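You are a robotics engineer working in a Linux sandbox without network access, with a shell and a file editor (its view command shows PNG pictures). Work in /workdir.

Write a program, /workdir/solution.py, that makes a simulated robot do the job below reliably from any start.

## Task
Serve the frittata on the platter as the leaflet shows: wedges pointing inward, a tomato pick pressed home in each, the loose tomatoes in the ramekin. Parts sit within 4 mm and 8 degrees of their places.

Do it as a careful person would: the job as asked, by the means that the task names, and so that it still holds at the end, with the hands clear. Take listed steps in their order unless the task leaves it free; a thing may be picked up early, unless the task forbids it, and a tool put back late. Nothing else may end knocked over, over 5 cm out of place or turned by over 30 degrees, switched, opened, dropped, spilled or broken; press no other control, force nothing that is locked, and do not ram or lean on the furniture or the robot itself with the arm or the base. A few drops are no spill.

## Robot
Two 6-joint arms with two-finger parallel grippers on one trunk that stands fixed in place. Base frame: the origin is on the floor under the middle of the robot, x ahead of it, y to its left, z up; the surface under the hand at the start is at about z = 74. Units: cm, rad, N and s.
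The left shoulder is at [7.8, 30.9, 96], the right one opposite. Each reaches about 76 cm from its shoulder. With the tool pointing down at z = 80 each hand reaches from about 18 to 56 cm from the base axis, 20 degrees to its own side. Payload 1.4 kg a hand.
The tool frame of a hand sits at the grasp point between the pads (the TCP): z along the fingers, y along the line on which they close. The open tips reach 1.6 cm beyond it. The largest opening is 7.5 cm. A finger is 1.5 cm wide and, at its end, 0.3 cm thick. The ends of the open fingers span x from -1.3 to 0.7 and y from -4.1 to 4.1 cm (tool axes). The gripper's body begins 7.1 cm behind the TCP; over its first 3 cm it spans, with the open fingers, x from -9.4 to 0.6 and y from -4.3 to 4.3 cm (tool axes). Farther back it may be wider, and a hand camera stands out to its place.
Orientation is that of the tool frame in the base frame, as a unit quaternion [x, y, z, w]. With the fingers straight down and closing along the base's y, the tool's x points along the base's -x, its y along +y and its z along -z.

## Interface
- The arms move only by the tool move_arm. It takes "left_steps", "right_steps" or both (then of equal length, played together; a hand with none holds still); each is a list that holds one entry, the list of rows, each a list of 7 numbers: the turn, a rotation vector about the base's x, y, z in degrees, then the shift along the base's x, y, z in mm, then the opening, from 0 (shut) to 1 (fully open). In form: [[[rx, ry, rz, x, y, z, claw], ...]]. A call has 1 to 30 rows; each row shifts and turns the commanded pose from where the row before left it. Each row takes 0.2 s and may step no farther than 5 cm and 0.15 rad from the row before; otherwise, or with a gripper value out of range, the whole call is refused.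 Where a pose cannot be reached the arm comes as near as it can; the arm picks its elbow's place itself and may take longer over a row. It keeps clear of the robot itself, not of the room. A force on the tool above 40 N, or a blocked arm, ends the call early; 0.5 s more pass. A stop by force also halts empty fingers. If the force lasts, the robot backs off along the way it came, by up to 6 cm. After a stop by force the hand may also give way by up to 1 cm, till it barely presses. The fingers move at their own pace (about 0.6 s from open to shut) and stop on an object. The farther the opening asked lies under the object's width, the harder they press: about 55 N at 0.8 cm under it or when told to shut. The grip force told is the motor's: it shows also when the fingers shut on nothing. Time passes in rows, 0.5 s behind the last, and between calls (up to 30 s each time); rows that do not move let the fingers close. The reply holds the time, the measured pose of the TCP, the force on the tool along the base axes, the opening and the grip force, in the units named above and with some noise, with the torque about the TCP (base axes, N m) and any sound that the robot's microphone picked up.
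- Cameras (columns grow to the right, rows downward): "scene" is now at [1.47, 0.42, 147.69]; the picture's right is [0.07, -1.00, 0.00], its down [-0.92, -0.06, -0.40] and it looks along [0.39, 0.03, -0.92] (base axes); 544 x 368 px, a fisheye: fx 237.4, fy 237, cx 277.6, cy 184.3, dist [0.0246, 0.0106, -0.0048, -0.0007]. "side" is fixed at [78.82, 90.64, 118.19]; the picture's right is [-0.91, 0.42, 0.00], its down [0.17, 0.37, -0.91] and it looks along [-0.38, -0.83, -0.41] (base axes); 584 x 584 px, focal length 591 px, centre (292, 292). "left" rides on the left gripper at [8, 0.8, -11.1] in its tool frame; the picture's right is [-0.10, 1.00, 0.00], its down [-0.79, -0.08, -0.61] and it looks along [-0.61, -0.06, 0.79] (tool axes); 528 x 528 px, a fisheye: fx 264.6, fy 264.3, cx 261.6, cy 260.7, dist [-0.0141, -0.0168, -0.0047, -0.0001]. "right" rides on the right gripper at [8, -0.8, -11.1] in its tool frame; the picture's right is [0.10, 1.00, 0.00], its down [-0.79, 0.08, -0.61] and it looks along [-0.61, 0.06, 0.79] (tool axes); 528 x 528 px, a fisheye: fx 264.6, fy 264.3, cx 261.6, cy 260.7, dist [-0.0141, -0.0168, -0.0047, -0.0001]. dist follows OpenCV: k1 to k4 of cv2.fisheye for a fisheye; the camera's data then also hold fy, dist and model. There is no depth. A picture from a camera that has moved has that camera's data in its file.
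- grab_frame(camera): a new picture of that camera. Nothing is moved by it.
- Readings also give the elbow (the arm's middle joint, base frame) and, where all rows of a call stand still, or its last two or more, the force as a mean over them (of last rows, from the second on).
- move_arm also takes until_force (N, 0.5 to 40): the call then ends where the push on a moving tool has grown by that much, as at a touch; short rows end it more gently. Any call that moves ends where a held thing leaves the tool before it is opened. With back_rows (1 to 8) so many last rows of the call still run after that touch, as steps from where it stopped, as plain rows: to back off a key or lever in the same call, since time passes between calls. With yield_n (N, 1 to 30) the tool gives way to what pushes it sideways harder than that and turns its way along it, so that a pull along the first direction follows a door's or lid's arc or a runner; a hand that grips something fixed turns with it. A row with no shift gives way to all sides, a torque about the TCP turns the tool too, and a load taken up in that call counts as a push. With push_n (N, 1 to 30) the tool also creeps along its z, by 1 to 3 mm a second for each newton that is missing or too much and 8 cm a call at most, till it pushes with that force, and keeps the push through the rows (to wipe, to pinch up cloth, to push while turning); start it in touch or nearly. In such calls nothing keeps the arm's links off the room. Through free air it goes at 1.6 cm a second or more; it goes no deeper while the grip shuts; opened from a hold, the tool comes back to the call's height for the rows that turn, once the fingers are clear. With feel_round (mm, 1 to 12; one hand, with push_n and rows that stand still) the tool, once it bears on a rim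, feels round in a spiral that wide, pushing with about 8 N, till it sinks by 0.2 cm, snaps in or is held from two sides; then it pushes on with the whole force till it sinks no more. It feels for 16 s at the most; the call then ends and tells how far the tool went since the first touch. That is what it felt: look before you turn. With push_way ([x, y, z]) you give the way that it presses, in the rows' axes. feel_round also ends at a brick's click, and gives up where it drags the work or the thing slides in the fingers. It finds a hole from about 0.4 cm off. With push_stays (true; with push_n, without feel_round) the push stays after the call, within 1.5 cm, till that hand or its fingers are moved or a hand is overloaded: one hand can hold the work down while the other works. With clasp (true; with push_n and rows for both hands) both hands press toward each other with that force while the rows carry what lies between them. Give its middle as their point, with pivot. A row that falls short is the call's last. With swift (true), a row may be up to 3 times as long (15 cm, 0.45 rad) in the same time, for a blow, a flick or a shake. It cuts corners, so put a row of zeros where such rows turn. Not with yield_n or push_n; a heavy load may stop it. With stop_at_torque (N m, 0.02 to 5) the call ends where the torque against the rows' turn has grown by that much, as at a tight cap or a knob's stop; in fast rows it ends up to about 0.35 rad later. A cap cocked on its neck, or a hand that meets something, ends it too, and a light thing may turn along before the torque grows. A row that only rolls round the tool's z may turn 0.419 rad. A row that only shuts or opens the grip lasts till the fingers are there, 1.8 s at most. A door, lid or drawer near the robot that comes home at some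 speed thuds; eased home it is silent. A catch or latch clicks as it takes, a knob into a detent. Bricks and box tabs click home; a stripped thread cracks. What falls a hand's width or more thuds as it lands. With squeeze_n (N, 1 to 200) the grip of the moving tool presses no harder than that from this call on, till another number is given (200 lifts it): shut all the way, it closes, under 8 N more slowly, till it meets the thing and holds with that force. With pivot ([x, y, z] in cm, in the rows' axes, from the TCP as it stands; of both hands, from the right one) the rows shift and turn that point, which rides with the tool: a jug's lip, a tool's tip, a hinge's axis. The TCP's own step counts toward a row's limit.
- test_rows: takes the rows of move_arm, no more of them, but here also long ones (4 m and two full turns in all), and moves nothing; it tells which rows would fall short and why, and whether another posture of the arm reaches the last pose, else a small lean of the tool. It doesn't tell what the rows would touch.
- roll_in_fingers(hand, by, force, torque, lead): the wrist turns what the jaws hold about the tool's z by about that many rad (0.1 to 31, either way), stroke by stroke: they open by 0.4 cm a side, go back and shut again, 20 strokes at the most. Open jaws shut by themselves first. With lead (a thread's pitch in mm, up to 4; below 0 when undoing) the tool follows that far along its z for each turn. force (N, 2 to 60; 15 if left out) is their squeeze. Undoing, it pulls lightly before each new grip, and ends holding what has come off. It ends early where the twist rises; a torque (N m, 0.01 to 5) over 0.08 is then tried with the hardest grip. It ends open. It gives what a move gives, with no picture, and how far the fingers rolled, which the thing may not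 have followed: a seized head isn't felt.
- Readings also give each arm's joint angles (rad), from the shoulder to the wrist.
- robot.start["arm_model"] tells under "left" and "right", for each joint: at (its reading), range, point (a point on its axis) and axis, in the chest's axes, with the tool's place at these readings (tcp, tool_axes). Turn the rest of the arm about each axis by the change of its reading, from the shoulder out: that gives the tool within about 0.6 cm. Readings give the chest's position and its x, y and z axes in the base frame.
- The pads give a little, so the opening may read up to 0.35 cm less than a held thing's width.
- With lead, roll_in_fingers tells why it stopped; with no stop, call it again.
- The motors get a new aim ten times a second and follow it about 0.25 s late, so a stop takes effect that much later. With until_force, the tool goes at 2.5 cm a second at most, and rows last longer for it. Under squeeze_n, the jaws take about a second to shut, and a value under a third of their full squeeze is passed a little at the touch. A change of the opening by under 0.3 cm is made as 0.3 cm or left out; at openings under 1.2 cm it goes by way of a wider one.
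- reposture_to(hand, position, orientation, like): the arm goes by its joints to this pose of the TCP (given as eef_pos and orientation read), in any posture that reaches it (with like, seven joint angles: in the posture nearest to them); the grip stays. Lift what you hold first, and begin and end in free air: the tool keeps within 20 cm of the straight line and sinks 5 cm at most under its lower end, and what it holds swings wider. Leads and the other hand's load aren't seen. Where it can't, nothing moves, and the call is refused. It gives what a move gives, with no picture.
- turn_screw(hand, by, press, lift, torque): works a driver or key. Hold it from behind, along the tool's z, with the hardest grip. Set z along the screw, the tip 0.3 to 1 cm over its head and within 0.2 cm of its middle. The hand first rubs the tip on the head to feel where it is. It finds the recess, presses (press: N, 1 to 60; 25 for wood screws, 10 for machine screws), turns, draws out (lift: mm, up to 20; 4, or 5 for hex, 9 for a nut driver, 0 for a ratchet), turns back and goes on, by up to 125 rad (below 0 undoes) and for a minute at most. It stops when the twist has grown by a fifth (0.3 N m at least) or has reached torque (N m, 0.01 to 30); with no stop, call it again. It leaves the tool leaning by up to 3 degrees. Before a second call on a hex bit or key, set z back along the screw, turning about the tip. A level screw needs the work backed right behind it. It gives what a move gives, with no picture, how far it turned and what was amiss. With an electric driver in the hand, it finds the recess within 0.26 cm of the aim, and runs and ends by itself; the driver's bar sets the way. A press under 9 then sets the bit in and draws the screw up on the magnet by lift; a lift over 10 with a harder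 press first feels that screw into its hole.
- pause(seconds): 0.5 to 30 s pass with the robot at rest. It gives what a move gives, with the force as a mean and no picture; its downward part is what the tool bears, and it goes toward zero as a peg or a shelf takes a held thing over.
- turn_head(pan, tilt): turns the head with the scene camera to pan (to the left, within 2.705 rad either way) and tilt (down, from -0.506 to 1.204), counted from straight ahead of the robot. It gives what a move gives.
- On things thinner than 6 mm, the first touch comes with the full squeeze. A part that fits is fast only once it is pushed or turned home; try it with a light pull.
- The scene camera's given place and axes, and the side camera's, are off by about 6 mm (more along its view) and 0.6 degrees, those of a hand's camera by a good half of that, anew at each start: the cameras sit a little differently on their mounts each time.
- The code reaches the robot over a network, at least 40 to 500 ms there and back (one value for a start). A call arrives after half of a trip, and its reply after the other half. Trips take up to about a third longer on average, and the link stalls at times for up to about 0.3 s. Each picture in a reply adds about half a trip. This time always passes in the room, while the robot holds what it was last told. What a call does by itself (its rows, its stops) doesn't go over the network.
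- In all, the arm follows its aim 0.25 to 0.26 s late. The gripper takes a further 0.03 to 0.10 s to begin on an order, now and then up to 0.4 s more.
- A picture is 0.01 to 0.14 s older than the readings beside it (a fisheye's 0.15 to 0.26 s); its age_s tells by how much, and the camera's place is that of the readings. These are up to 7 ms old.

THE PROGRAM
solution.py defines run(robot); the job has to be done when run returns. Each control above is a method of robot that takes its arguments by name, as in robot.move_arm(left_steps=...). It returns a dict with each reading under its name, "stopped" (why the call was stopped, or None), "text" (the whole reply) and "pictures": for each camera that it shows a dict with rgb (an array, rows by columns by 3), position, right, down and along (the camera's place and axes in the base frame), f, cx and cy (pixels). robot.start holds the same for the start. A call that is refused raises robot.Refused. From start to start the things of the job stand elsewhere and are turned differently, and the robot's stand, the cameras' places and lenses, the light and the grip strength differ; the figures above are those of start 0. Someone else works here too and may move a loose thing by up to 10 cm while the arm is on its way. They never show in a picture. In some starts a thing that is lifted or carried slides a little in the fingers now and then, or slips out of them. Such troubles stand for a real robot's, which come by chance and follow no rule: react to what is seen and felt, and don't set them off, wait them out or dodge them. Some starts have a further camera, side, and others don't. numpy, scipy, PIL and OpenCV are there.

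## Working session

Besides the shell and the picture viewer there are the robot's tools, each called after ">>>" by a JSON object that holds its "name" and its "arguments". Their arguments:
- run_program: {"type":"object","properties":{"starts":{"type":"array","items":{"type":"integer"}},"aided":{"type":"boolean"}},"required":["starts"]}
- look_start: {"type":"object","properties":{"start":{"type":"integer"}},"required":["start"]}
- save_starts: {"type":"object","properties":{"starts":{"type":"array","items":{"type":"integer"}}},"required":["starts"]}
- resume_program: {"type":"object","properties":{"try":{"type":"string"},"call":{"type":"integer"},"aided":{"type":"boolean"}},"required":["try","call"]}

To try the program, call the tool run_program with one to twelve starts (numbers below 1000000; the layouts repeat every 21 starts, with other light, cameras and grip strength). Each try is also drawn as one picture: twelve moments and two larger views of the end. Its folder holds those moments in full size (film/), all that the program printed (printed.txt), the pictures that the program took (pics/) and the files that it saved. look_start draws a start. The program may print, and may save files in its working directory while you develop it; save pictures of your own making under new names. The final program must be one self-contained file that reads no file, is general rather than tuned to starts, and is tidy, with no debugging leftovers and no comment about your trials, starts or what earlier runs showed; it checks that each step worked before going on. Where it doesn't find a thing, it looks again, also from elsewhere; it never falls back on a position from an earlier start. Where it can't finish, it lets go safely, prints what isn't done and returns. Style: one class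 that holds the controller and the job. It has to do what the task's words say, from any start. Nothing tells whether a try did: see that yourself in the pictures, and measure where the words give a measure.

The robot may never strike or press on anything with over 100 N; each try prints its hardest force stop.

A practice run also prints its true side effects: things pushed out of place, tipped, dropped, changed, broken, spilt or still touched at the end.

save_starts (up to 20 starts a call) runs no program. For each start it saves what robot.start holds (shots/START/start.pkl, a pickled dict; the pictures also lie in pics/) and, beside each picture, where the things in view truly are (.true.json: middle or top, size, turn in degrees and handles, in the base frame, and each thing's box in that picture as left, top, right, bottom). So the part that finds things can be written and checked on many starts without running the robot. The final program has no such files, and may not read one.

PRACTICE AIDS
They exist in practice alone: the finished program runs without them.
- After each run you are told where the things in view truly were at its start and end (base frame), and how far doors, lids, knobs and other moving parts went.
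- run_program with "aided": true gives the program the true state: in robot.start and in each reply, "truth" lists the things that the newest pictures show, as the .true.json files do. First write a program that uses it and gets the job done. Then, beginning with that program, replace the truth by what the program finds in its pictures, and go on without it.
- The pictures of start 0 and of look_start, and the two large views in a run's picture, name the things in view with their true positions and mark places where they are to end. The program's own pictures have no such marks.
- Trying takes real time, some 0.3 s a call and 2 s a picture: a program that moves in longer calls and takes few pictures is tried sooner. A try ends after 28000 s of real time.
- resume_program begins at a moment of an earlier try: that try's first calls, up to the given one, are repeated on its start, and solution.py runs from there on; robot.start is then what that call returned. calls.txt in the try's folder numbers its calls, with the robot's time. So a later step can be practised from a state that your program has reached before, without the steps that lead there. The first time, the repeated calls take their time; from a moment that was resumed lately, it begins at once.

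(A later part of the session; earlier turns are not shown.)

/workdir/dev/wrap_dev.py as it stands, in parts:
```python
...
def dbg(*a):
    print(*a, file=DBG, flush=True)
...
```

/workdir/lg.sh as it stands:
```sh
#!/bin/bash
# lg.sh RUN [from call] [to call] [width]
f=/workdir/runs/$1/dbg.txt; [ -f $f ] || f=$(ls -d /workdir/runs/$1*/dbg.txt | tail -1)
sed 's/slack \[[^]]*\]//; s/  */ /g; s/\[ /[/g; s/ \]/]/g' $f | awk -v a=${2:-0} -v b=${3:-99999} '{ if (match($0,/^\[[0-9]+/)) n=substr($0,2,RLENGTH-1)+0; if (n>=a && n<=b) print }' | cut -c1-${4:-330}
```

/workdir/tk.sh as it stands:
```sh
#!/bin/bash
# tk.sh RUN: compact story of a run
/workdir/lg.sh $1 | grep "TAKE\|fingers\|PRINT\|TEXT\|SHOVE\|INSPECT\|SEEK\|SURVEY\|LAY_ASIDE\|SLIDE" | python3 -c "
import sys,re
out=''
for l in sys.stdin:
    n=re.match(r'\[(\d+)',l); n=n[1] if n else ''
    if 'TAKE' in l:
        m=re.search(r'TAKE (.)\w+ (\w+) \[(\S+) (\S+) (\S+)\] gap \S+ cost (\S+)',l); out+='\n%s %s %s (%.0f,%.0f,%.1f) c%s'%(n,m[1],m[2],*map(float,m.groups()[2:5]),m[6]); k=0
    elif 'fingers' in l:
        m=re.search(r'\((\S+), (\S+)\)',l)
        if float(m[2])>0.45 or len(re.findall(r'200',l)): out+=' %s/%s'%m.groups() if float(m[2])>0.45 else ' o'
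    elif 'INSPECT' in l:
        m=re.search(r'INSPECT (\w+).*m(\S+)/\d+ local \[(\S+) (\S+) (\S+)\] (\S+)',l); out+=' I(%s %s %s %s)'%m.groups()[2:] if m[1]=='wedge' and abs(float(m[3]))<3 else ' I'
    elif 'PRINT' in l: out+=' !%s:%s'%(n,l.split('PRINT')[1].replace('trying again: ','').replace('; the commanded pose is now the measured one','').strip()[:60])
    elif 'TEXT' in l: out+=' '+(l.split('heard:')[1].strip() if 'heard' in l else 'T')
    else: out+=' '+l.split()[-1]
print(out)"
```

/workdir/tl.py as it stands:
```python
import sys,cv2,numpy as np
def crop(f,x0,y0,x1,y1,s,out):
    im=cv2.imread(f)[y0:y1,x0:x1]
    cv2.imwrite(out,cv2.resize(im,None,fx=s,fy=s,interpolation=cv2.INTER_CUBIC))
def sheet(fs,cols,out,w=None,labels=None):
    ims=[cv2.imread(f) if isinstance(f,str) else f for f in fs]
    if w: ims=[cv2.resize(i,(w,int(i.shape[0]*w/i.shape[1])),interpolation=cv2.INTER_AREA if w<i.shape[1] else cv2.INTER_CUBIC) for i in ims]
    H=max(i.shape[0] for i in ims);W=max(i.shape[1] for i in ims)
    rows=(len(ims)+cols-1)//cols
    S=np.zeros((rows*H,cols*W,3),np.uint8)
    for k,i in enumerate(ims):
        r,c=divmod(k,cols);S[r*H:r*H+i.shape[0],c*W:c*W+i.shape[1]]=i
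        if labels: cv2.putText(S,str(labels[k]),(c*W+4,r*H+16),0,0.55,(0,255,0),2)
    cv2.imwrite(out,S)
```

```bash
cd /workdir; cat > dev/gs6.py <<'E'
import glob,sys,re,numpy as np,collections
S=collections.defaultdict(lambda:[0,0,0])
for f in sorted(glob.glob('/workdir/runs/%s_*/dbg.txt'%sys.argv[1])):
    print(f.split('/')[-2]); G=[]
    for l in open(f):
        if l.startswith('NEW'): G.append((l.strip(),[]))
        if l.startswith('RES'): G[-1][1].append(l.split())
    for h,rows in G:
        W=[float(r[-1][1:]) for r in rows]; name=h.split()[1]
        print('  ',h[4:],len(rows),'w %.2f..%.2f'%(W[0],W[-1]))
        for i,r in enumerate(rows):
            F=[float(x.split('/')[1]) for x in r[2:-1]]; bad=max(F)>16 or (i and W[i]<W[i-1]-0.12); T='T' in ' '.join(r[2:])
            S[name][0]+=1; S[name][1]+=bool(bad); S[name][2]+=T
            if bad or (T and len(sys.argv)>2): print('        ',i,'prev w%.2f'%W[i-1],*r[2:])
print(dict(S))
E
python dev/gs6.py 070
```

```text
070_start22
   s7 3.63 [71.83 33.52 75.81] 14 w 3.92..4.09
         3 prev w3.92 3.60/16.7/2.1 3.67/9.7/1.0 3.67/9.4/1.3 w3.95
   s14 3.63 [71.83 33.52 75.81] 14 w 4.22..4.47
   deep 3.63 [71.83 33.52 75.81] 14 w 4.38..4.43
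         8 prev w4.51 4.293>4.32/0.1/1.3T 4.08/9.4/1.5 w4.36
   near 5.01 [51.35 16.68 76.5 ] 14 w 5.18..5.11
   lim 5.01 [51.35 16.68 76.5 ] 14 w 5.12..5.17
   s4 5.01 [51.35 16.68 76.5 ] 14 w 5.13..5.13
   s7 5.01 [49.57 25.8  76.5 ] 14 w 5.11..5.14
   s14 5.01 [49.57 25.8  76.5 ] 14 w 5.18..5.16
   deep 5.01 [49.57 25.8  76.5 ] 14 w 5.18..5.12
   near 5.01 [50.46 33.58 76.5 ] 14 w 5.13..5.15
   lim 5.01 [50.46 33.58 76.5 ] 14 w 5.14..5.10
   s4 5.01 [50.46 33.58 76.5 ] 14 w 5.11..5.11
   s7 5.01 [59.58 40.86 76.1 ] 14 w 5.37..5.33
   s14 5.01 [59.58 40.86 76.1 ] 14 w 5.41..5.35
   deep 5.01 [59.58 40.86 76.1 ] 14 w 5.31..4.99
         11 prev w5.31 5.056>5.03/0.0/1.4T 4.76/6.8/1.5 w4.97
070_start31
   deep 5.01 [54.63 39.28 76.5 ] 14 w 5.17..4.72
         10 prev w5.24 5.012>4.97/0.2/1.1T 4.65/9.5/1.8 w4.94
   near 5.01 [54.63 39.28 76.5 ] 14 w 4.68..4.61
   lim 5.01 [54.63 39.28 76.5 ] 14 w 4.48..4.49
   s4 5.01 [34.07  0.72 75.3 ] 14 w 5.19..5.20
   s7 5.01 [34.07  0.72 75.3 ] 14 w 5.13..5.13
   s14 5.01 [34.07  0.72 75.3 ] 14 w 5.18..5.16
   deep 3.63 [69.22 40.95 76.21] 14 w 3.73..3.35
         2 prev w3.73 3.407>3.36/0.1/1.4T 3.27/5.2/1.6 w3.43
         5 prev w3.51 3.077>3.15/18.7/1.3 3.22/10.0/1.3 w3.52
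         6 prev w3.52 3.279>3.22/1.6/1.3T 3.17/5.4/1.5 w3.33
         7 prev w3.33 2.883>3.06/16.1/1.8 3.08/12.4/1.4 w3.46
         9 prev w3.38 3.118>2.85/37.3/1.4T 3.04/9.2/1.5 w3.32
   near 3.63 [69.22 40.95 76.21] 14 w 3.32..3.36
   lim 3.63 [69.22 40.95 76.21] 14 w 3.37..3.38
   s4 5.01 [35.43 13.01 75.3 ] 14 w 5.17..5.19
   s7 5.01 [35.43 13.01 75.3 ] 14 w 5.12..5.18
   s14 5.01 [35.43 13.01 75.3 ] 14 w 5.19..5.20
   deep 5.01 [39.26 31.87 75.3 ] 14 w 4.71..4.30
         8 prev w4.72 4.458>4.44/3.2/1.2T 4.23/9.8/2.0 w4.53
         13 prev w4.42 4.136>3.84/38.0/1.3T 4.03/8.9/1.8 w4.30
   near 5.01 [39.26 31.87 75.3 ] 14 w 4.31..4.19
         7 prev w4.24 4.065>3.77/38.3/1.3T 3.93/8.6/1.3 w4.19
   lim 5.01 [39.26 31.87 75.3 ] 14 w 4.21..4.25
   s4 5.01 [57.17 27.92 76.5 ] 14 w 5.13..5.14
   s7 5.01 [57.17 27.92 76.5 ] 14 w 5.14..5.12
   s14 5.01 [57.17 27.92 76.5 ] 14 w 5.18..5.16
070_start32
   near 5.01 [36.41  8.48 75.3 ] 14 w 5.18..5.15
   lim 5.01 [36.41  8.48 75.3 ] 14 w 5.17..5.12
   s4 5.01 [36.41  8.48 75.3 ] 14 w 5.13..5.15
   s7 5.01 [34.46 21.75 75.3 ] 14 w 5.19..5.16
   s14 5.01 [34.46 21.75 75.3 ] 14 w 5.13..5.17
   deep 5.01 [34.46 21.75 75.3 ] 14 w 5.14..4.87
         11 prev w5.13 4.793>4.68/46.4/1.3 4.59/13.0/1.5 w4.98
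   near 5.01 [60.32 38.8  76.5 ] 14 w 5.12..5.14
   lim 5.01 [60.32 38.8  76.5 ] 14 w 5.11..5.11
   s4 5.01 [60.32 38.8  76.5 ] 14 w 5.13..5.12
   s7 5.01 [46.8  34.26 76.5 ] 14 w 5.15..5.12
   s14 5.01 [46.8  34.26 76.5 ] 14 w 5.19..5.19
   deep 5.01 [46.8  34.26 76.5 ] 14 w 5.15..4.97
         13 prev w5.11 4.908>4.90/2.2/1.3T 4.68/9.5/1.7 w4.97
   near 5.01 [50.97 49.58 76.5 ] 14 w 5.12..5.13
   lim 5.01 [50.97 49.58 76.5 ] 14 w 5.14..5.11
   s4 5.01 [50.97 49.58 76.5 ] 14 w 5.13..5.12
070_start35
   near 5.01 [50.41 37.22 76.5 ] 14 w 5.17..5.17
   lim 5.01 [50.41 37.22 76.5 ] 14 w 5.19..5.22
   s4 5.01 [50.41 37.22 76.5 ] 14 w 5.19..5.18
   s7 5.01 [60.96 43.76 75.3 ] 14 w 5.09..5.08
   s14 5.01 [60.96 43.76 75.3 ] 14 w 5.17..5.13
   deep 5.01 [60.96 43.76 75.3 ] 14 w 5.13..4.91
         0 prev w4.91 4.824>4.60/43.5/1.6T 4.72/13.6/1.5 w5.13
         2 prev w5.09 4.853>4.60/42.2/1.4T 4.76/13.1/1.5 w5.16
         3 prev w5.16 4.764>4.56/44.3/1.4T 4.72/14.5/1.5 w5.16
         7 prev w5.11 4.669>4.48/46.2/1.6T 4.64/13.0/1.5 w5.03
         11 prev w5.05 4.565>4.44/48.3/1.5T 4.56/14.4/1.5 w5.00
   near 5.01 [52.59 26.09 76.5 ] 14 w 5.15..4.97
   lim 5.01 [52.59 26.09 76.5 ] 14 w 4.95..4.84
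   s4 5.01 [52.59 26.09 76.5 ] 14 w 4.82..4.81
   s7 5.01 [68.48 14.18 75.71] 14 w 5.22..5.19
   s14 5.01 [68.48 14.18 75.71] 14 w 5.26..5.22
   deep 5.01 [68.48 14.18 75.71] 14 w 5.25..5.08
         2 prev w5.20 4.848>4.64/44.4/1.4T 4.80/13.3/1.5 w5.20
         6 prev w5.11 4.769>4.60/45.8/1.3T 4.76/13.5/1.4 w5.17
         8 prev w5.05 4.748>4.56/45.4/1.4T 4.72/13.1/1.5 w5.12
         9 prev w5.12 4.692>4.56/47.1/1.6T 4.72/12.6/1.5 w5.10
         12 prev w5.01 4.529>4.64/20.8/1.7 4.72/13.6/1.5 w5.13
   near 5.01 [39.16 19.14 75.74] 14 w 5.37..5.32
   lim 5.01 [39.16 19.14 75.74] 14 w 5.29..5.24
   s4 5.01 [39.16 19.14 75.74] 14 w 5.21..5.20
{'s7': [140, 1, 0], 's14': [140, 0, 0], 'deep': [140, 22, 35], 'near': [154, 1, 14], 'lim': [154, 0, 4], 's4': [154, 0, 0]}
```

```bash
cd /workdir; ./lg.sh 069_start33 589 740 250 | grep -v "settle\|fingers [0-9.]* (.*, -\?0\.[0-3])"
```

```text
[589 1505s] INSPECT wedge d [0.03 -0.02 0.25 -0.13 0.09 -0.02] m0.82/297 local [-0.17 0.02 -0.03] 0 platter [42.35 -2.25 74.] -2.8 elev [67, 61]
[589 1505s] STEP 29 {'ramekin': 1, 'tomato': 4, 'wedge': 5, 'pick': 0} 1 real 1717
[589 1505s] TAKE right pick [35.1 -38.02 75.19] gap 4.0 cost 1.6 ybt [-11. 0. 7.] at [0. -0. -0.] 
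[593 1518s] obs r | pick [35.04 -38.03 75.19] -178.0 d[-0.9 1.64 0.78 -0.06 -0.01 -0.] m0.93/60 true [35.1, -37.9, 75.2] -15.0/99
[596 1525s] fingers 2.34 (2.34, 2.2)
[597 1525s] obs r | pick [34.99 -38.15 75.19] 165.4 d[2.98 -0.82 -1.55 -0.05 -0.13 -0.] m0.96/49 true [35.1, -38.1, 75.3] -19.0/99
[598 1529s] line lack [-0.1 0.03 -0.13] [1.6, 1.1, -0.5]
[598 1529s] PIVOT
[598 1529s] PARK
[603 1544s] SIGHT [0.14 -0.1 0.99] b109->108 y-0.02 at [43.9 -6.15 89.99] tilt 98 true [43.7, -6.1, 90.0] 40.0/96 hs [0.72 -0.07 -0.05 -0.03 0.33 -0.01]
[608 1559s] fingers 0.00 21 (2.18, 17.4)
[610 1559s] SIGHT [0.19 -0.07 0.94] b108->39 y-0.03 at [43.9 -6.1 90.12] tilt 29 true [43.8, -6.0, 90.0] -132.0/29 hs [0.78 0.62 0.69 0.39 0.33 0.05]
[610 1559s] PARK
[612 1570s] PIERCE
[612 1570s] release [42.88 8.13 79.32] 105.7 gap 4.0 cost 0.4
[614 1575s] obs r | wedge [42.8 6.88 76.1] 87.9 d[-0.64 0.93 -0.26 -0.09 0.06 -0.05] m0.83/84 true [42.7, 6.9, 76.1] 88.0/0 | HELD [0.19 -0.07 0.94] at [42.67 7.74 85.25] d[0. 0. 0. 0. 0. 0.] m0.58/50 b39 true [42.5, 8.0, 85.1] -84.0/1
[615 1578s] line lack [-0.03 0.11 0.01] [-1.1, -0.5, 0.3]
[616 1578s] obs r | wedge [42.81 6.91 76.1] 87.8 d[0. 0. -0.09 0.01 0.03 0.] m0.81/78 true [42.7, 6.9, 76.1] 88.0/0 | HELD [0.19 -0.1 0.94] at [42.77 8.07 82.08] d[-0.04 -0. 0.01 -0.01 -0.02 -0.] m0.62/50 b39 true [42.6, 8.3, 82.0] -84.0/0
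[619 1587s] line lack [0. 0.04 -0.02] [2.5, 2.0, 0.1]
[620 1590s] line lack [0.01 0.02 -0.15] [-0.7, -2.1, 0.7]
[621 1592s] press [0.9, 0.4, 3.9] [42.77 8.18 79.16]
[622 1594s] press [2.3, 0.8, 7.6] [42.75 8.04 78.99]
 TEXT 623 heard: snap
[623 1596s] press [-0.8, -0.6, 12.3] [42.66 7.83 78.7]
[624 1598s] press [0.9, 0.5, 0.9] [42.87 8.15 79.15]
[624 1598s] TRUE_UP
[625 1598s] obs r | wedge [42.66 6.87 76.08] 88.0 d[0.02 -0.01 0.27 -0.16 0.07 -0.02] m0.75/97 true [42.6, 6.9, 76.1] 89.0/0
[631 1613s] INSPECT wedge d [0.04 0.1 -0.04 0.08 0.04 0.02] m0.85/297 local [0.04 0.15 -0.] 1 platter [42.43 -2.2 74.] -2.9 elev [77, 54]
[631 1613s] STEP 30 {'ramekin': 1, 'tomato': 4, 'wedge': 5, 'pick': 0} 2 real 1858
[631 1613s] TAKE left wedge [50.24 1.89 76.07] gap 5.9 cost 2.5 ybt [28. -0. 38.] at [0.84 -0. 0.3] I
[631 1613s] PARK
[636 1634s] obs l | wedge [50.24 1.89 76.07] 27.9 d[0. 0. 0. 0. 0. 0.] m0.47/118 true [51.4, 0.5, 76.4] 25.0/15
[643 1653s] fingers 3.65 (3.64, 1.4)
[645 1655s] fingers 0.00 14 (3.51, 8.9)
[646 1655s] obs l | wedge [50.24 1.89 76.07] 27.9 d[0. 0. 0. 0. 0. 0.] m0.02/61 true [50.4, 2.3, 76.4] 45.0/101
[647 1658s] SET_DOWN
[647 1658s] release [50.51 1.94 76.1] 27.1 gap 5.3 cost 0.0
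[649 1661s] obs l | platter [42.43 -2.2 74.] -2.9 d[0. 0. 0. 0. 0. 0.] m0.80/25 true [42.4, -2.2, 74.8] -92.0/0 | HELD [1.07 -0.14 0.86] at [50.23 2.99 76.99] d[0. 0. 0. 0. 0. 0.] m0.11/90 b37 true [50.5, 3.4, 77.3] 44.0/104
[661 1693s] INSPECT wedge d [0. 0. 0. 0. 0. 0.] m0.38/303 local [-0. -0. -0.] -0 platter [42.43 -2.2 74.] -2.9 elev [73, 58]
[661 1693s] PRINT trying again: the wedge is not where it was
[661 1693s] STEP 31 {'ramekin': 1, 'tomato': 4, 'wedge': 5, 'pick': 0} 1 real 1978
[661 1693s] RECOVER
[661 1693s] SEEK
[672 1727s] SURVEY
[672 1727s] PARK
[675 1740s] PARK
[728 1908s] HOLE [np.float64(0.0), np.float64(-0.0450238988531406)] False [0.77 -0.63 -0.04] m0.91
[728 1908s] TAKE left wedge [50.6 1.91 76.19] gap 4.4 cost 4.7 ybt [-117. 8. 0.] at [2.1 0.7 -0.] 
[732 1921s] obs l | wedge [50.63 1.96 76.18] 48.8 d[-1.63 -0.69 -1.79 0.03 0.05 -0.02] m0.95/128 true [50.5, 2.0, 76.2] 50.0/90
[735 1934s] fingers 2.54 (3.26, 36.9)
[737 1938s] PRINT trying again: the grip on the wedge failed
[737 1938s] STEP 32 {'ramekin': 1, 'tomato': 4, 'wedge': 5, 'pick': 0} 1 real 2247
[737 1938s] RECOVER
[737 1938s] SEEK
```

```bash
cd /workdir; ./lg.sh 069_start22 615 665 250 | grep -v "settle\|fingers [0-9.]* (.*, -\?0\.[0-3])"; echo ...; ./lg.sh 069_start22 730 948 250 | grep -v "settle\|fingers [0-9.]* (.*, -\?0\.[0-3])"
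```

```text
[618 1545s] INSPECT wedge d [-0.01 0.04 0.19 0.16 0.26 0.] m0.81/302 local [0.24 -0.16 -0.01] 1 platter [42.22 -0.69 74.] 1.0 elev [78, 55]
[618 1545s] STEP 24 {'ramekin': 1, 'tomato': 4, 'wedge': 5, 'pick': 0} 2 real 1784
[618 1545s] TAKE left wedge [42.22 8.63 76.09] gap 6.4 cost 0.6 ybt [-88. -0. 42.] at [3.38 0. 0.3] I
[618 1545s] PARK
[623 1566s] obs l | wedge [42.22 8.63 76.09] 92.1 d[0. 0. 0. 0. 0. 0.] m0.61/122 true [42.2, 8.4, 76.1] 92.0/0
[627 1576s] fingers 5.04 (5.07, 1.6)
[629 1577s] fingers 0.00 14 (4.79, 11.3)
[630 1577s] obs l | wedge [42.31 8.64 76.05] 91.7 d[-0.04 -0.08 -0.37 0.09 0.01 -0.03] m0.75/75 true [42.2, 8.4, 76.1] 91.0/0
 TEXT 631 stopped in row 8 (left hand): the held thing left the tool; the commanded pose is now the measured one
[631 1582s] PRINT trying again: stopped in row 8 (left hand): the held thing left the tool; the commanded pose is now the measured one
[631 1582s] STEP 25 {'ramekin': 1, 'tomato': 4, 'wedge': 5, 'pick': 0} 1 real 1821
[631 1582s] RECOVER
[631 1582s] SEEK
[637 1595s] TAKE left wedge [42.06 10.26 76.53] gap 7.3 cost 1.9 ybt [-90. 1. 24.] at [3.56 0. 0.3] 
[640 1604s] obs l | wedge [42.12 10.44 76.51] 89.3 d[0.33 1.38 -0.24 0.06 0.18 -0.03] m0.81/135 true [42.1, 10.2, 76.6] 90.0/6
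[643 1611s] fingers 5.04 (5.07, 2.6)
[645 1613s] fingers 0.00 14 (4.79, 13.0)
[646 1613s] obs l | wedge [42.1 10.42 76.54] 89.0 d[-0.53 -0.96 -0.45 -0.02 -0.02 0.03] m0.78/100 true [42.0, 10.2, 76.7] 89.0/5
[647 1617s] SET_DOWN
[647 1617s] release [42.06 8.39 76.1] 91.0 gap 6.6 cost 0.1
[649 1619s] obs l | platter [42.22 -0.69 74.] 1.0 d[0. 0. 0. 0. 0. 0.] m0.94/90 true [42.3, -0.9, 74.8] -89.0/0 | HELD [-2.95 0.01 3.21] at [41.78 9.86 80.26] d[-0.17 0.29 0.09 -0. 0. 0.02] m0.91/107 b30 true [41.7, 9.7, 80.4] 91.0/1
[649 1619s] release [42.06 8.39 76.1] 91.0 gap 6.6 cost 0.0
[651 1623s] obs l | platter [42.22 -0.69 74.] 1.0 d[0. 0. 0. 0. 0. 0.] m0.96/81 true [42.3, -0.9, 74.8] -89.0/0 | HELD [-2.97 0.02 3.2] at [42.04 9.11 77.48] d[-0.21 -0.43 0.01 -0.02 0. -0.01] m0.88/99 b30 true [42.0, 8.9, 77.6] 92.0/1
[661 1649s] INSPECT wedge d [-0.09 -0.01 0.53 -0.02 0.25 -0.01] m0.78/306 local [0.36 0.02 -0.01] 0 platter [42.28 -0.8 74.] 1.3 elev [86, 56]
[661 1649s] STEP 26 {'ramekin': 1, 'tomato': 4, 'wedge': 5, 'pick': 0} 2 real 1904
[661 1649s] TAKE left wedge [42.04 8.64 76.09] gap 6.4 cost 3.6 ybt [-88. 0. 46.] at [3.34 0. 0.3] I
[664 1659s] obs l | wedge [42.04 8.64 76.09] 91.6 d[0. 0. 0. 0. 0. 0.] m0.81/94 true [42.0, 8.4, 76.1] 91.0/0
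...
[733 1834s] INSPECT wedge d [0.07 0.09 -0. 0.2 0.03 -0.01] m0.82/307 local [0.19 0.08 -0.02] 1 platter [42.27 -0.78 74.] 1.1 elev [87, 56]
[733 1834s] STEP 28 {'ramekin': 1, 'tomato': 4, 'wedge': 5, 'pick': 0} 3 real 2126
[733 1834s] TAKE left wedge [50.42 -5.19 76.08] gap 5.9 cost 2.5 ybt [-28. 0. 38.] at [0.84 0. 0.3] I
[733 1834s] PARK
[738 1852s] obs l | wedge [50.42 -5.19 76.08] -28.0 d[0. 0. 0. 0. 0. 0.] m0.65/130 true [50.4, -5.6, 76.1] -28.0/0
[742 1863s] fingers 3.65 (3.71, 4.0)
[744 1864s] fingers 0.00 14 (3.6, 9.9)
[745 1864s] obs l | wedge [50.42 -5.19 76.08] -28.0 d[0. 0. 0. 0. 0. 0.] m0.57/68 true [50.5, -5.5, 76.1] -27.0/0
 TEXT 746 stopped in row 7 (left hand): the held thing left the tool; the commanded pose is now the measured one
[746 1868s] PRINT trying again: stopped in row 7 (left hand): the held thing left the tool; the commanded pose is now the measured one
[746 1868s] STEP 29 {'ramekin': 1, 'tomato': 4, 'wedge': 5, 'pick': 0} 2 real 2161
[746 1868s] RECOVER
[746 1868s] SEEK
[746 1868s] PARK
[759 1913s] SURVEY
[759 1913s] PARK
 TEXT 760 heard: thud
[760 1919s] PARK
[808 2048s] TAKE left wedge [49.84 4.62 76.04] gap 5.9 cost 2.5 ybt [26. -0. 38.] at [0.84 -0. 0.3] I
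[811 2085s] obs l | wedge [49.84 4.62 76.04] 26.2 d[0. 0. 0. 0. 0. 0.] m0.06/133 true [51.3, 1.3, 76.1] 22.0/0
[811 2085s] PRINT trying again: the wedge is not where it was
[811 2085s] STEP 30 {'ramekin': 1, 'tomato': 4, 'wedge': 4, 'pick': 0} 2 real 2419
[811 2085s] RECOVER
[811 2085s] SEEK
[817 2100s] TAKE left wedge [51.48 1.15 76.1] gap 5.9 cost 4.0 ybt [18. 0. 38.] at [0.84 0. 0.3] 
[821 2114s] INSPECT wedge d [-0.08 0.04 -0.01 0.01 -0.06 -0.02] m0.85/300 local [-0.21 -3.05 -0.02] -13 platter [42.31 -0.83 74.] 0.8 elev [72, 53]
[821 2114s] STEP 31 {'ramekin': 1, 'tomato': 4, 'wedge': 4, 'pick': 0} 3 real 2449
[821 2114s] TAKE left wedge [51.49 1.09 76.08] gap 5.9 cost 4.0 ybt [18. -0. 38.] at [0.84 0. 0.3] I
[824 2122s] obs l | wedge [51.49 1.09 76.08] 17.8 d[0. 0. 0. 0. 0. 0.] m0.37/126 true [51.5, 0.3, 76.7] 14.0/34
[824 2122s] PRINT trying again: the wedge is not where it was
[824 2122s] STEP 32 {'ramekin': 1, 'tomato': 4, 'wedge': 4, 'pick': 0} 2 real 2459
[824 2122s] RECOVER
[824 2122s] SEEK
[835 2158s] SURVEY
[835 2158s] PARK
[837 2170s] PARK
[884 2292s] TAKE left wedge [51.46 1.18 76.05] gap 5.9 cost 2.5 ybt [15. -0. 38.] at [0.84 0. 0.3] 
[889 2336s] INSPECT wedge d [-0.06 0.15 0.81 -0.02 0.08 0.04] m0.89/309 local [-0.19 -2.95 -0.01] -15 platter [42.3 -0.82 74.] 1.2 elev [69, 71]
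[889 2336s] STEP 33 {'ramekin': 1, 'tomato': 4, 'wedge': 4, 'pick': 0} 3 real 2673
[889 2336s] TAKE left wedge [51.44 1.26 76.09] gap 5.9 cost 2.5 ybt [16. -0. 38.] at [0.84 -0. 0.3] I
[893 2347s] obs l | wedge [51.44 1.26 76.09] 16.3 d[0. 0. 0. 0. 0. 0.] m0.76/131 true [51.4, 1.0, 76.1] 16.0/0
[897 2358s] fingers 3.65 (3.74, 8.7)
[899 2360s] fingers 0.00 14 (3.74, 9.6)
[900 2360s] obs l | wedge [51.44 1.26 76.09] 16.3 d[0. 0. 0. 0. 0. 0.] m0.50/70 true [51.4, 1.1, 76.1] 16.0/0
[901 2363s] SET_DOWN
[901 2363s] release [50.07 3.88 76.1] 31.2 gap 5.5 cost 0.2
[903 2367s] obs l | platter [42.3 -0.82 74.] 1.2 d[0. 0. 0. 0. 0. 0.] m1.00/37 true [42.3, -1.0, 74.8] -89.0/0 | HELD [1.12 -0.02 0.74] at [51.15 4.67 80.45] d[0.09 -0.12 -0.06 0.11 -0.05 0.08] m0.78/112 b38 true [51.1, 4.6, 80.6] 31.0/0
[903 2367s] release [50.07 3.88 76.1] 31.2 gap 5.5 cost 0.0
[905 2371s] obs l | platter [42.3 -0.82 74.] 1.2 d[0. 0. 0. 0. 0. 0.] m0.75/32 true [42.3, -1.0, 74.8] -89.0/0 | HELD [1.12 -0.04 0.75] at [50.52 4.25 77.54] d[-0.12 -0.55 -0.58 -0. -0.02 0.02] m0.71/98 b38 true [50.5, 4.2, 77.7] 31.0/0
[914 2395s] INSPECT wedge d [-0.12 -0. -0.47 0.17 0.19 -0.02] m0.84/306 local [0.19 0.07 -0.02] -0 platter [42.34 -0.78 74.] 1.0 elev [86, 57]
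[914 2395s] STEP 34 {'ramekin': 1, 'tomato': 4, 'wedge': 4, 'pick': 0} 3 real 2737
[914 2395s] TAKE left wedge [21.46 36.72 75.29] gap 7.3 cost 0.3 ybt [3. 0. -30.] at [2.13 0. -0.1] 
[917 2404s] obs l | wedge [21.53 36.78 75.3] 2.5 d[-0.02 -0.05 -0.87 0.07 0.06 0.02] m0.74/159 true [21.4, 36.6, 75.3] 3.0/0
[921 2414s] fingers 5.04 (5.07, 0.6)
[923 2416s] fingers 4.84 (4.86, 7.9)
[925 2418s] fingers 0.00 14 (4.79, 11.8)
[926 2418s] obs l | wedge [21.59 36.88 75.3] 2.9 d[-0.01 0.01 0.34 0.06 0.1 0.] m0.74/139 true [21.4, 36.6, 75.3] 3.0/0
[927 2421s] LAY_ASIDE
[927 2421s] SET_DOWN
[927 2421s] release [31. 50. 75.27] 122.8 gap 6.6 cost 0.8
[930 2430s] obs l | HELD [1.95 0.12 1.9] at [30.38 51.58 79.56] d[-0.42 0.61 -0.09 0.03 0.01 -0.01] m0.75/138 b-30 true [30.6, 51.2, 79.5] 123.0/1
[930 2430s] release [31. 50. 75.27] 122.8 gap 6.6 cost 0.1
[938 2448s] obs l | wedge [31.28 50.05 75.3] 123.5 d[-0. -0.01 0.66 0.28 0.05 0.] m0.79/159 true [31.5, 49.6, 75.3] 123.0/0
[938 2448s] STEP 35 {'ramekin': 1, 'tomato': 4, 'wedge': 5, 'pick': 0} 3 real 2792
[938 2448s] TAKE left wedge [31.28 50.05 75.3] gap 5.9 cost 2.5 ybt [123. -0. 38.] at [0.77 -0. -0.1] 
[942 2457s] INSPECT wedge d [-1.05 1.93 -0.55 -0.03 -0.02 0.01] m0.91/311 local [41.91 10.17 -0.79] 32 platter [42.34 -0.78 74.] 1.0 elev [87, 60]
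[942 2457s] STEP 36 {'ramekin': 1, 'tomato': 4, 'wedge': 5, 'pick': 0} 3 real 2803
[942 2457s] TAKE left wedge [31.25 50.02 75.31] gap 5.9 cost 2.5 ybt [123. 2. 38.] at [0.77 0. -0.1] I
[945 2466s] obs l | wedge [31.25 50.02 75.31] 122.9 d[0. 0. 0. 0. 0. 0.] m0.00/151 true [34.5, 52.2, 75.3] 106.0/0
[945 2466s] PRINT trying again: the wedge is not where it was
[945 2466s] PARK
[947 2475s] PARK
[947 2475s] PRINT not in place: wedge (1 of 6), pick (4 of 6)
[948 2475s] TR end [42.3, -1.0, 74.8] -89.0 [(0, 0.1, 0.2, 0), (1, 0.0, 0.0, 0), (2, -0.0, -0.0, -4), (3, -0.0, -0.1, -2), (4, 0.0, -0.2, 4)]
```

```bash
cd /workdir; python - <<'E'
import re,glob,collections,numpy as np
D=collections.defaultdict(list);C=collections.defaultdict(list)
for f in sorted(glob.glob('runs/069_*/dbg.txt')):
    kind=None
    for l in open(f):
        m=re.match(r'\[(\d+) .*TAKE (\w+) (\w+) .*gap ([\d.]+)',l)
        if m: kind,k=m[3],0; continue
        m=re.match(r'\[(\d+) .*fingers ([\d.]+) \(([\d.]+), ([-\d.]+)\)',l)
        if m and kind:
            if k==0: D[m[2]].append(float(m[3])-float(m[2])); g=m[2]
            elif kind in('tomato','pick') and float(m[2])<2.7: C[kind,g,m[2]].append('%s/%s'%(m[3],m[4]))
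            k+=1
            if float(m[4])>1.1: kind=None
for k in sorted(D): print(k,len(D[k]),'%.3f %.3f'%(np.mean(D[k]),np.std(D[k])))
for k in sorted(C): print(k,' '.join(C[k]))
E
```

```text
1.40 1 0.000 0.000
2.60 6 -0.005 0.008
3.10 1 0.000 0.000
3.20 10 -0.003 0.005
3.90 25 0.005 0.008
4.00 27 0.001 0.003
4.32 2 0.005 0.005
4.40 4 -0.000 0.021
4.59 2 -0.020 0.010
5.03 1 0.040 0.000
5.49 2 -0.020 0.020
5.93 14 -0.003 0.024
6.41 68 -0.019 0.027
7.31 16 -0.005 0.024
('pick', '3.20', '1.40') 1.4/0.1
('pick', '3.20', '2.15') 2.15/2.0
('pick', '3.20', '2.25') 2.2/0.8
('pick', '3.20', '2.34') 2.33/2.5 2.3/0.0 2.25/7.2 2.35/2.3 2.35/2.5 2.35/2.3 2.35/3.1 2.35/2.9 2.35/3.2
('pick', '4.00', '2.34') 2.33/2.3 2.33/2.6 2.33/2.6 2.33/2.4 2.33/2.4 2.33/2.0 2.33/2.3 2.34/2.6 2.34/1.6 2.34/1.9 2.34/2.2 2.34/1.8 2.34/2.4 2.35/2.2 2.35/2.3 2.35/2.5 2.35/2.6 2.35/2.5 2.35/1.9 2.35/2.6 2.35/2.3 2.46/8.7 2.34/2.7 2.34/3.2 2.34/2.6 2.34/2.2
('pick', '4.32', '2.54') 2.5/8.4
('pick', '4.32', '2.65') 2.65/1.1
('tomato', '3.90', '2.34') 2.33/2.1 2.33/1.7 2.33/2.0 2.33/2.3 2.34/2.0 2.34/1.7 2.34/2.4 2.34/1.5 2.35/2.0 2.35/2.0 2.35/2.2 2.35/2.4 2.35/2.1 2.32/2.1 2.32/2.2 2.32/1.9 2.32/2.5 2.35/1.9 2.35/2.2 2.35/1.8 2.35/2.4 2.34/2.1 2.34/2.4 2.34/2.4 2.34/2.6
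```

```bash
cd /workdir; ./tk.sh 069_start32 | tail -12; ./tk.sh 069_start20; ./tk.sh 069_start100 | tail -32
```

```text
302 l wedge (51,50,76.5) c1.4 4.93/6.2 4.82/11.4 I(-0.07 0.16 -0. -0)
326 l wedge (60,39,76.5) c1.5 5.04/0.8 4.9/3.7 4.76/10.1 I(0.01 0.26 -0. -1)
352 l wedge (33,38,75.3) c1.7 5.07/2.2 4.93/8.1 I(0.04 0.22 0.02 0) SHOVE I SHOVE SEEK
397 l wedge (72,45,75.3) c4.5 I
403 l wedge (72,45,75.3) c4.4 5.1/3.1 4.96/9.1 LAY_ASIDE
423 l wedge (33,50,75.3) c2.8 T 4.73/4.2 4.59/9.3 I(-0.16 0.01 0.01 -1)
450 r pick (65,-33,75.2) c2.6 2.46/8.7 T !472:stopped in row 8 (right hand): the held thing left the tool thud SEEK
482 r pick (45,-10,75.8) c5.0 2.35/2.9 2.21/16.6 snap T I(-0.3 0.06 -0.03 -0)
529 l wedge (50,11,76.1) c1.0 5.04/2.6 4.79/12.8 I(0.07 0.08 -0.01 0)
552 l wedge (35,0,76.1) c2.0 5.07/1.9 4.82/12.3 I(-0.04 0.11 -0. -0)
574 r pick (44,-36,75.2) c4.1 2.35/3.2 2.21/17.1 snap I(0.08 0.07 -0.03 0)
628 r pick (49,-28,75.2) c4.2 !640:the grip on the pick failed !643:not in place: pick (4 of 6)
 SURVEY
48 r pick (41,13,75.2) c2.5 2.34/2.6 LAY_ASIDE
68 r pick (39,-0,75.2) c1.6 2.34/1.6 LAY_ASIDE SLIDE_PLATTER 0.53/28.5
110 r ramekin (77,-17,73.9) c2.3 I
114 r ramekin (76,-17,74.0) c2.6 0.48/4.5 0.43/23.1 I
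141 r tomato (50,-32,75.9) c0.1 2.34/2.0
161 r tomato (38,-38,75.2) c0.0 2.34/1.7
179 r tomato (53,-39,75.2) c0.1 I
183 r tomato (53,-39,75.2) c0.2 2.34/2.4
204 r tomato (65,-35,75.2) c0.1 I
208 r tomato (65,-35,75.2) c0.1 2.34/1.5 !228:the tomato is not where it was SEEK
235 l wedge (44,29,76.0) c1.1 5.07/2.1 4.85/12.7 I(-0.16 -0.07 -0.01 -1)
261 l wedge (56,29,76.5) c0.8 4.95/6.4 4.86/11.1 I(0.22 -0.04 0.01 -0)
288 l wedge (45,38,75.9) c0.7 4.95/8.1 4.88/12.7 I(-0.21 0.2 -0.01 0)
311 l wedge (51,9,76.1) c2.3 T 5.06/2.7 4.91/8.2 I(-0.12 0.02 0. -1)
333 r wedge (44,-4,76.1) c2.1 4.94/6.4 4.86/12.2 I(0.04 -0.26 -0.01 0)
354 l wedge (55,45,76.5) c1.0 5.06/2.5 4.84/13.0 I(0.24 0.18 -0. -0)
383 l wedge (51,-0,76.1) c3.0 T 5.06/2.0 4.84/12.2 I(-0.29 -0.22 -0.01 -1)
404 l wedge (35,-0,76.1) c2.0 T 5.06/2.4 4.85/12.8 I(0.15 -0.08 0.02 -0)
427 l wedge (51,0,76.1) c4.4 5.06/1.9 4.85/12.8 I(-0.07 -0.21 -0.01 -0)
451 l wedge (66,37,76.1) c6.1 3.33/9.6 3.33/9.6 I(-0.19 0.15 -0.01 -2)
482 l wedge (67,50,75.6) c10.4 I
487 l wedge (66,50,75.7) c8.6 T 3.25/0.5 2.87/42.5 2.89/17.8 LAY_ASIDE SEEK
518 l wedge (38,51,75.5) c1.5 4.97/6.8 4.88/12.2 I(0.03 0.11 0.02 -1)
547 r pick (41,-29,75.2) c0.1 2.34/1.9 2.17/20.4 T T snap T I(-0.21 -0.03 -0.02 -1)
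604 l wedge (51,9,76.1) c1.2 T 5.06/2.9 4.85/12.8 I(-0.06 0.05 -0.01 0)
628 r pick (37,-18,75.2) c1.6 2.34/2.2 2.15/19.5 snap I(-0.07 0.17 -0. 1)
672 r pick (47,-38,75.2) c1.6 2.34/1.8 2.17/20.4 snap I(-0.06 -0.12 -0.01 -1)
727 r pick (53,-14,75.2) c5.6 !738:the grip on the pick failed SEEK
745 r pick (53,-14,75.2) c7.5 2.2/0.8 2.15/2.0 thud 0.0/15.1 !774:the pick is not seen in the hand SEEK
784 r pick (45,-11,75.5) c6.3 2.25/7.2 2.18/18.5 2.25/6.4 2.18/18.5 snap I(0.24 0.18 -0.01 -0)
849 l wedge (36,9,76.1) c2.3 4.94/7.2 4.86/11.9 I(0.25 -0.06 0. -1)
874 r wedge (36,9,76.1) c2.1 5.07/2.1 4.94/9.5 I(0.07 0.23 -0.01 1)
898 r wedge (36,9,76.1) c3.4 4.95/8.0 4.88/12.8 I(-0.04 0.26 -0.01 1)
921 r wedge (43,-4,76.1) c3.6 4.95/6.7 4.86/11.6 I(-0.05 -0.09 -0.01 -0)
941 l wedge (44,14,76.1) c0.3 4.97/7.0 4.89/11.8 I(0.1 0.07 -0.01 1)
967 r wedge (36,9,76.1) c4.8 4.97/7.4 4.89/12.6 I(0.15 0.28 -0.01 -1)
991 r wedge (36,9,76.1) c6.6 T 5.06/3.1 4.91/9.0 I(0.09 0.28 -0.01 0)
1015 r wedge (36,9,76.1) c8.0 5.08/2.3 4.95/9.4 I(0.11 0.33 -0.01 1)
1038 r wedge (36,9,76.1) c9.5 4.95/7.7 4.88/12.6 I(0.11 0.28 -0.02 -0)
1064 r pick (59,-37,75.2) c2.1 2.65/1.1 T 2.5/8.4 LAY_ASIDE
1086 r pick (37,-20,75.2) c0.1 2.34/2.4 2.17/20.2 2.25/7.1 2.18/18.0 snap I(-0.05 -0.21 -0.03 1)
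1144 l wedge (43,-4,76.1) c1.7 !1144:no free way for the left arm
1145 r wedge (43,-4,76.1) c2.0 5.07/2.1 4.85/12.5 I(0.21 -0.14 -0.01 0)
1170 r wedge (36,9,76.1) c11.1 5.06/2.2 4.93/9.0 I(-0.06 0.22 -0.02 -1)
1192 r wedge (44,-4,76.1) c3.6 T 5.04/3.0 4.91/8.5 I(-0.07 -0.17 -0.02 1)
1215 l pick (26,-8,75.2) c2.3 I !1225:the pick has shifted !1226:not in place: pick (1 of 6)
277 l wedge (31,52,75.3) c2.8 5.08/1.4 4.8/11.7 I(-0.32 0.02 -0.01 -1)
305 r wedge (42,-12,76.1) c3.3 4.93/7.1 4.84/11.6 I(0.1 -0.06 -0.01 0)
333 l wedge (63,17,76.5) c0.5 I
343 l wedge (63,17,76.5) c0.5 5.05/2.2 4.8/11.9 LAY_ASIDE
370 l wedge (31,53,75.3) c1.3 5.08/1.5 4.8/11.1 I(-0.17 0.22 -0. 0)
398 r wedge (50,1,76.1) c3.2 5.08/1.1 T 4.71/4.1 4.59/10.2 I(-0.08 -0.01 0. 0)
425 l wedge (62,43,75.3) c4.0 5.08/4.2 4.96/10.2 I(0.18 -0.16 0.01 0)
459 l wedge (54,40,75.5) c0.2 2.54/2.6 2.45/12.4 LAY_ASIDE
487 l wedge (31,52,75.7) c0.1 2.54/3.0 2.45/11.9 LAY_ASIDE 3.16/0.5 SEEK
516 l wedge (31,51,75.5) c1.5 4.93/5.4 4.84/10.9 I(-0.07 -0.05 -0.01 2) SHOVE I SHOVE SEEK
567 l wedge (66,25,76.5) c2.2 I
571 l wedge (66,25,76.5) c2.2 4.93/4.9 4.8/11.0 LAY_ASIDE
596 l wedge (31,52,75.3) c2.8 4.93/5.7 4.8/11.3 I(0.25 0.01 0.02 -0)
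622 r pick (41,-24,75.2) c0.3 2.33/2.6 2.2/17.0 snap I(0.03 0.04 -0.03 -0)
667 r pick (29,-27,75.2) c0.1 2.33/2.6 2.2/17.3 snap I(0.31 0.25 -0.03 1)
717 l wedge (42,6,76.1) c0.6 4.93/5.2 4.8/11.3 I(-0.28 -0.03 -0.02 1)
741 l wedge (42,5,76.1) c1.9 5.08/1.6 4.8/12.1 I(-0.13 0.1 -0.01 -0)
763 r pick (53,-43,75.2) c0.3 2.33/2.4 2.2/17.2 snap I(-0.12 0.18 -0.03 -0)
812 l wedge (50,-8,76.1) c2.5 3.38/2.5 3.25/9.1 I(0.24 -0.03 -0.02 -0)
844 r wedge (50,-8,76.1) c3.4 4.84/1.5 4.59/12.0 I(0.09 -0.22 -0.01 -1)
874 r wedge (50,-8,76.1) c4.6 4.84/2.0 4.59/11.8 I(-0.07 -0.1 -0.01 -1)
898 r pick (26,-41,75.2) c1.1 2.33/2.5 2.2/17.1 snap I(0.29 -0.05 -0.01 -1)
948 l wedge (34,1,76.1) c2.5 !961:the grip on the wedge failed SEEK SURVEY
1022 r pick (34,-2,76.2) c2.3 2.33/2.4 LAY_ASIDE !1045:the pick is not where it was SEEK
1051 l wedge (43,5,76.1) c3.9 5.05/2.7 4.8/12.7 I(0.11 -0. -0.02 -0)
1072 l wedge (36,-10,76.1) c3.9 4.93/6.4 4.8/11.3 I(0.34 -0.03 0. 0) !1102:the wedge is not where it was SEEK SURVEY
1161 l wedge (34,-9,76.1) c4.4 5.05/1.9 4.8/12.6 I(-0.05 -0.09 0. -0)
1185 r wedge (33,-27,75.3) c0.3 5.08/1.5 4.84/12.5 I(0.37 -0.12 -0.01 -1)
1211 r wedge (34,1,76.1) c3.0 5.05/2.6 4.8/12.3 I(0.25 -0.01 -0.01 -1)
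1234 r wedge (34,1,76.1) c4.3 5.05/2.1 4.8/12.5 I(0.21 -0.03 -0.01 1)
1259 r pick (43,-46,75.2) c0.2 2.33/2.0 2.2/16.8 snap I(-0.01 -0.1 -0.01 0)
1307 r pick (35,-44,75.2) c1.6 2.33/2.3 2.2/17.2 snap I(-0.04 -0.06 -0.01 -1) I !1358:the frittata is served
```

```bash
cd /workdir; ./lg.sh 069_start32 450 482 230; echo ...; ./lg.sh 069_start32 628 642 230; echo ...; ./lg.sh 069_start20 727 800 230
```

```text
[450 1180s] INSPECT wedge d [-0.03 -0.05 -1.06 0.16 -0.05 0.01] m0.88/200 local [-0.16 0.01 0.01] -1 platter [42.57 5.74 74.] 3.2 elev [85, 54]
[450 1180s] STEP 21 {'ramekin': 1, 'tomato': 4, 'wedge': 5, 'pick': 0} 0 real 1348
[450 1180s] TAKE right pick [65.4 -33.46 75.23] gap 4.0 cost 2.6 ybt [-37. 8. 23.] at [-0.24 -0.07 -0.05] 
[453 1194s] fingers 4.00 (4.0, 0.0)
[454 1194s] obs r | pick [65.38 -33.42 75.19] -150.5 d[-4.5 2.47 1.03 -0.02 0.03 -0.05] m0.93/57 true [65.5, -33.4, 75.2] -37.0/105
[456 1201s] settle r 2 [0.44 -0.01 -0.03]
[460 1213s] settle r 4 [0.32 -0.02 0.44]
[461 1214s] fingers 2.34 (2.46, 8.7)
[462 1214s] obs r | pick [65.3 -33.62 75.19] -154.3 d[6.75 -7.17 3.9 -0.08 -0.2 -0.] m0.95/43 true [65.4, -33.6, 75.2] -46.0/100
[463 1217s] line lack [-0.25 -0.03 -0.35] [6.2, 0.2, 0.6]
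[463 1217s] PIVOT
[463 1217s] PARK
[469 1238s] SIGHT [-0.3 0.04 1.] b121->121 y0.05 at [43.84 -11.9 87.12] tilt 111 true [43.9, -11.9, 87.1] 57.0/114 hs [0.53 -0.13 -0.08 -0.06 0.25 -0.09]
 TEXT 472 stopped in row 8 (right hand): the held thing left the tool; the commanded pose is now the measured one
[472 1251s] PRINT trying again: stopped in row 8 (right hand): the held thing left the tool; the commanded pose is now the measured one
[472 1251s] STEP 22 {'ramekin': 1, 'tomato': 4, 'wedge': 6, 'pick': 0} 0 real 1428
[472 1251s] RECOVER
[473 1252s] fingers 1.40 (1.4, 0.1)
 TEXT 474 heard: thud
[474 1253s] fingers 3.75 (3.75, 0.1)
[474 1253s] SEEK
[474 1253s] PARK
[482 1277s] TAKE right pick [44.6 -9.94 75.77] gap 3.2 cost 5.0 ybt [46. 16. 8.] at [-0.25 -0. -0.02] 
...
[628 1668s] INSPECT wedge d [-0.07 -0.06 0.24 -0.08 0.17 -0.04] m0.85/302 local [0.08 0.07 -0.03] 0 platter [42.47 5.75 74.] 3.1 elev [75, 52]
[628 1668s] STEP 26 {'ramekin': 1, 'tomato': 4, 'wedge': 5, 'pick': 0} 2 real 1929
[628 1668s] TAKE right pick [48.85 -28.46 75.2] gap 4.0 cost 4.2 ybt [95. -16. 15.] at [-0.24 0.05 -0.03] 
[631 1682s] fingers 4.00 (4.0, 0.0)
[632 1682s] obs r | pick [48.88 -28.42 75.19] -150.1 d[0.5 -0.67 -0.36 0.03 0.04 -0.01] m0.93/59 true [55.4, -30.2, 75.2] 176.0/105
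[633 1685s] settle r 1 [-0. 0.09 -0.02]
[637 1697s] settle r 4 [-0.68 0.02 -0.78]
[639 1701s] fingers 4.00 (4.0, 0.1)
[640 1704s] PRINT trying again: the grip on the pick failed
[640 1704s] PARK
[640 1704s] PARK
...
[727 1705s] INSPECT wedge d [0.11 -0.04 -0.21 -0.18 -0.06 -0.] m0.86/295 local [-0.06 -0.12 -0.01] -1 platter [43.72 4.95 74.] -0.2 elev [69, 60]
[727 1705s] STEP 28 {'ramekin': 1, 'tomato': 4, 'wedge': 5, 'pick': 0} 3 real 2157
[727 1705s] TAKE right pick [53.21 -14.27 75.21] gap 3.2 cost 5.6 ybt [37. -24. 7.] at [-0.19 0. -0.02] 
[729 1714s] fingers 3.20 (3.2, 0.0)
[730 1714s] obs r | pick [53.27 -14.24 75.19] -125.7 d[-0.56 -1.99 1.09 0.05 0.02 -0.02] m0.92/60 true [52.9, 0.0, 79.1] -99.0/0
[731 1718s] settle r 1 [0.1 -0.06 0.06]
[735 1728s] settle r 4 [-0.24 -0.29 -0.88]
[737 1732s] fingers 3.20 (3.2, 0.0)
[738 1734s] PRINT trying again: the grip on the pick failed
[738 1734s] STEP 29 {'ramekin': 1, 'tomato': 4, 'wedge': 6, 'pick': 0} 3 real 2188
[738 1734s] RECOVER
[739 1735s] fingers 1.40 (1.4, 0.1)
[739 1735s] SEEK
[745 1748s] TAKE right pick [53.18 -14.09 75.19] gap 3.2 cost 7.5 ybt [40. -24. 15.] at [-0.26 -0.01 -0.02] 
[747 1754s] fingers 3.20 (3.2, 0.0)
[748 1754s] obs r | pick [53.27 -14.27 75.19] -109.1 d[-0.46 -0.65 -1.86 0.09 -0.18 -0.] m0.95/57 true [52.9, 0.0, 79.1] -99.0/0
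[750 1760s] settle r 2 [-0.1 0.06 0.05]
[754 1771s] settle r 4 [0.08 -0.19 -0.62]
[756 1774s] fingers 2.34 (2.3, 0.0)
[757 1775s] fingers 2.80 (2.79, 0.1)
[758 1776s] fingers 2.25 (2.2, 0.8)
[759 1777s] fingers 2.70 (2.7, 0.0)
[760 1778s] fingers 2.15 (2.15, 2.0)
[761 1778s] obs r | pick [53.54 -14.73 75.19] -153.5 d[0.55 6.75 -0.8 0.27 -0.47 -0.] m0.92/50 true [52.9, 0.0, 79.1] -99.0/0
[762 1781s] line lack [-0.01 0.1 0.44] [-1.8, -1.0, -1.3]
[762 1781s] PIVOT
[762 1781s] PARK
[767 1794s] SIGHT [0.69 -0.06 1.67] b110->108 y0.21 at [43.89 -12.47 87.25] tilt 98 true [52.9, 0.0, 79.1] -99.0/0 hs [1.58 0.69 0.99 0.52 0.69 0.03]
 TEXT 769 heard: thud
[772 1808s] fingers 0.00 21 (0.0, 15.1)
[774 1808s] SIGHT [0.69 -0.06 1.67] b108->108 y0.21 at [43.89 -12.48 87.24] tilt 98 true [52.9, 0.0, 79.1] -99.0/0 hs [1.58 0.69 0.99 0.52 0.69 0.03]
[774 1808s] PRINT trying again: the pick is not seen in the hand
[774 1808s] STEP 30 {'ramekin': 1, 'tomato': 4, 'wedge': 6, 'pick': 0} 3 real 2276
[774 1808s] RECOVER
[775 1811s] fingers 1.40 (1.4, 0.0)
[776 1812s] fingers 1.40 (1.4, 0.0)
[776 1812s] SEEK
[776 1812s] PARK
[784 1833s] TAKE right pick [44.87 -10.76 75.5] gap 3.2 cost 6.3 ybt [64. 24. 15.] at [0. -0. 0.] 
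[786 1838s] fingers 3.20 (3.2, 0.0)
[787 1838s] obs r | pick [44.84 -10.74 75.48] 100.2 d[3.29 0.02 0.52 -0.03 0.02 -0.02] m0.94/63 true [52.9, 0.0, 79.1] -99.0/0
[788 1842s] settle r 1 [0.05 0.05 0.23]
[790 1847s] settle r 2 [-0.09 0.06 -0.02]
[792 1851s] fingers 2.34 (2.25, 7.2)
[793 1851s] obs r | pick [44.56 -10.67 75.44] 66.6 d[-1.89 -5.82 5.18 -0.29 0.07 -0.04] m0.94/49 true [52.9, 0.0, 79.1] -99.0/0
[794 1854s] line lack [-0.02 0.06 0.06] [-0.2, 0.3, -0.8]
[794 1854s] PIVOT
[794 1854s] PARK
[799 1867s] SIGHT [0.24 -0.08 0.71] b96->97 y0.01 at [43.99 -6.08 90.26] tilt 86 true [52.9, 0.0, 79.1] -99.0/0 hs [1.1 1.04 1.24 0.69 0.45 0.08]
```

```bash
cd /workdir; cat ov.py; python - <<'E'
import cv2,glob,numpy as np
fs=[glob.glob('runs/069_start32/ov/0632*')[0],glob.glob('runs/069_start32/ov/0454*')[0],glob.glob('runs/069_start20/ov/0730*')[0],glob.glob('runs/069_start20/ov/0761*')[0]]
im=[cv2.imread(f)[150:720,130:700] for f in fs]
cv2.imwrite('v/a.png',np.vstack([np.hstack(im[:2]),np.hstack(im[2:])]))
E
```

```text
import sys,glob,cv2
from tl import sheet
run=sorted(glob.glob('runs/%s*'%sys.argv[1]))[-1]; o=dict(x.split('=') for x in sys.argv[2:] if '=' in x); ns=[int(x) for x in sys.argv[2:] if '=' not in x]
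fs=[f for n in ns for f in glob.glob(run+'/ov/%04d_*'%n)]; x0,y0,x1,y1=eval(o.get('c','(100,40,700,640)'))
sheet([cv2.imread(f)[y0:y1,x0:x1] for f in fs],int(o.get('n',3)),'v/a.png',w=int(o.get('w',500)),labels=[f.split('/')[-1][:-4] for f in fs])
```

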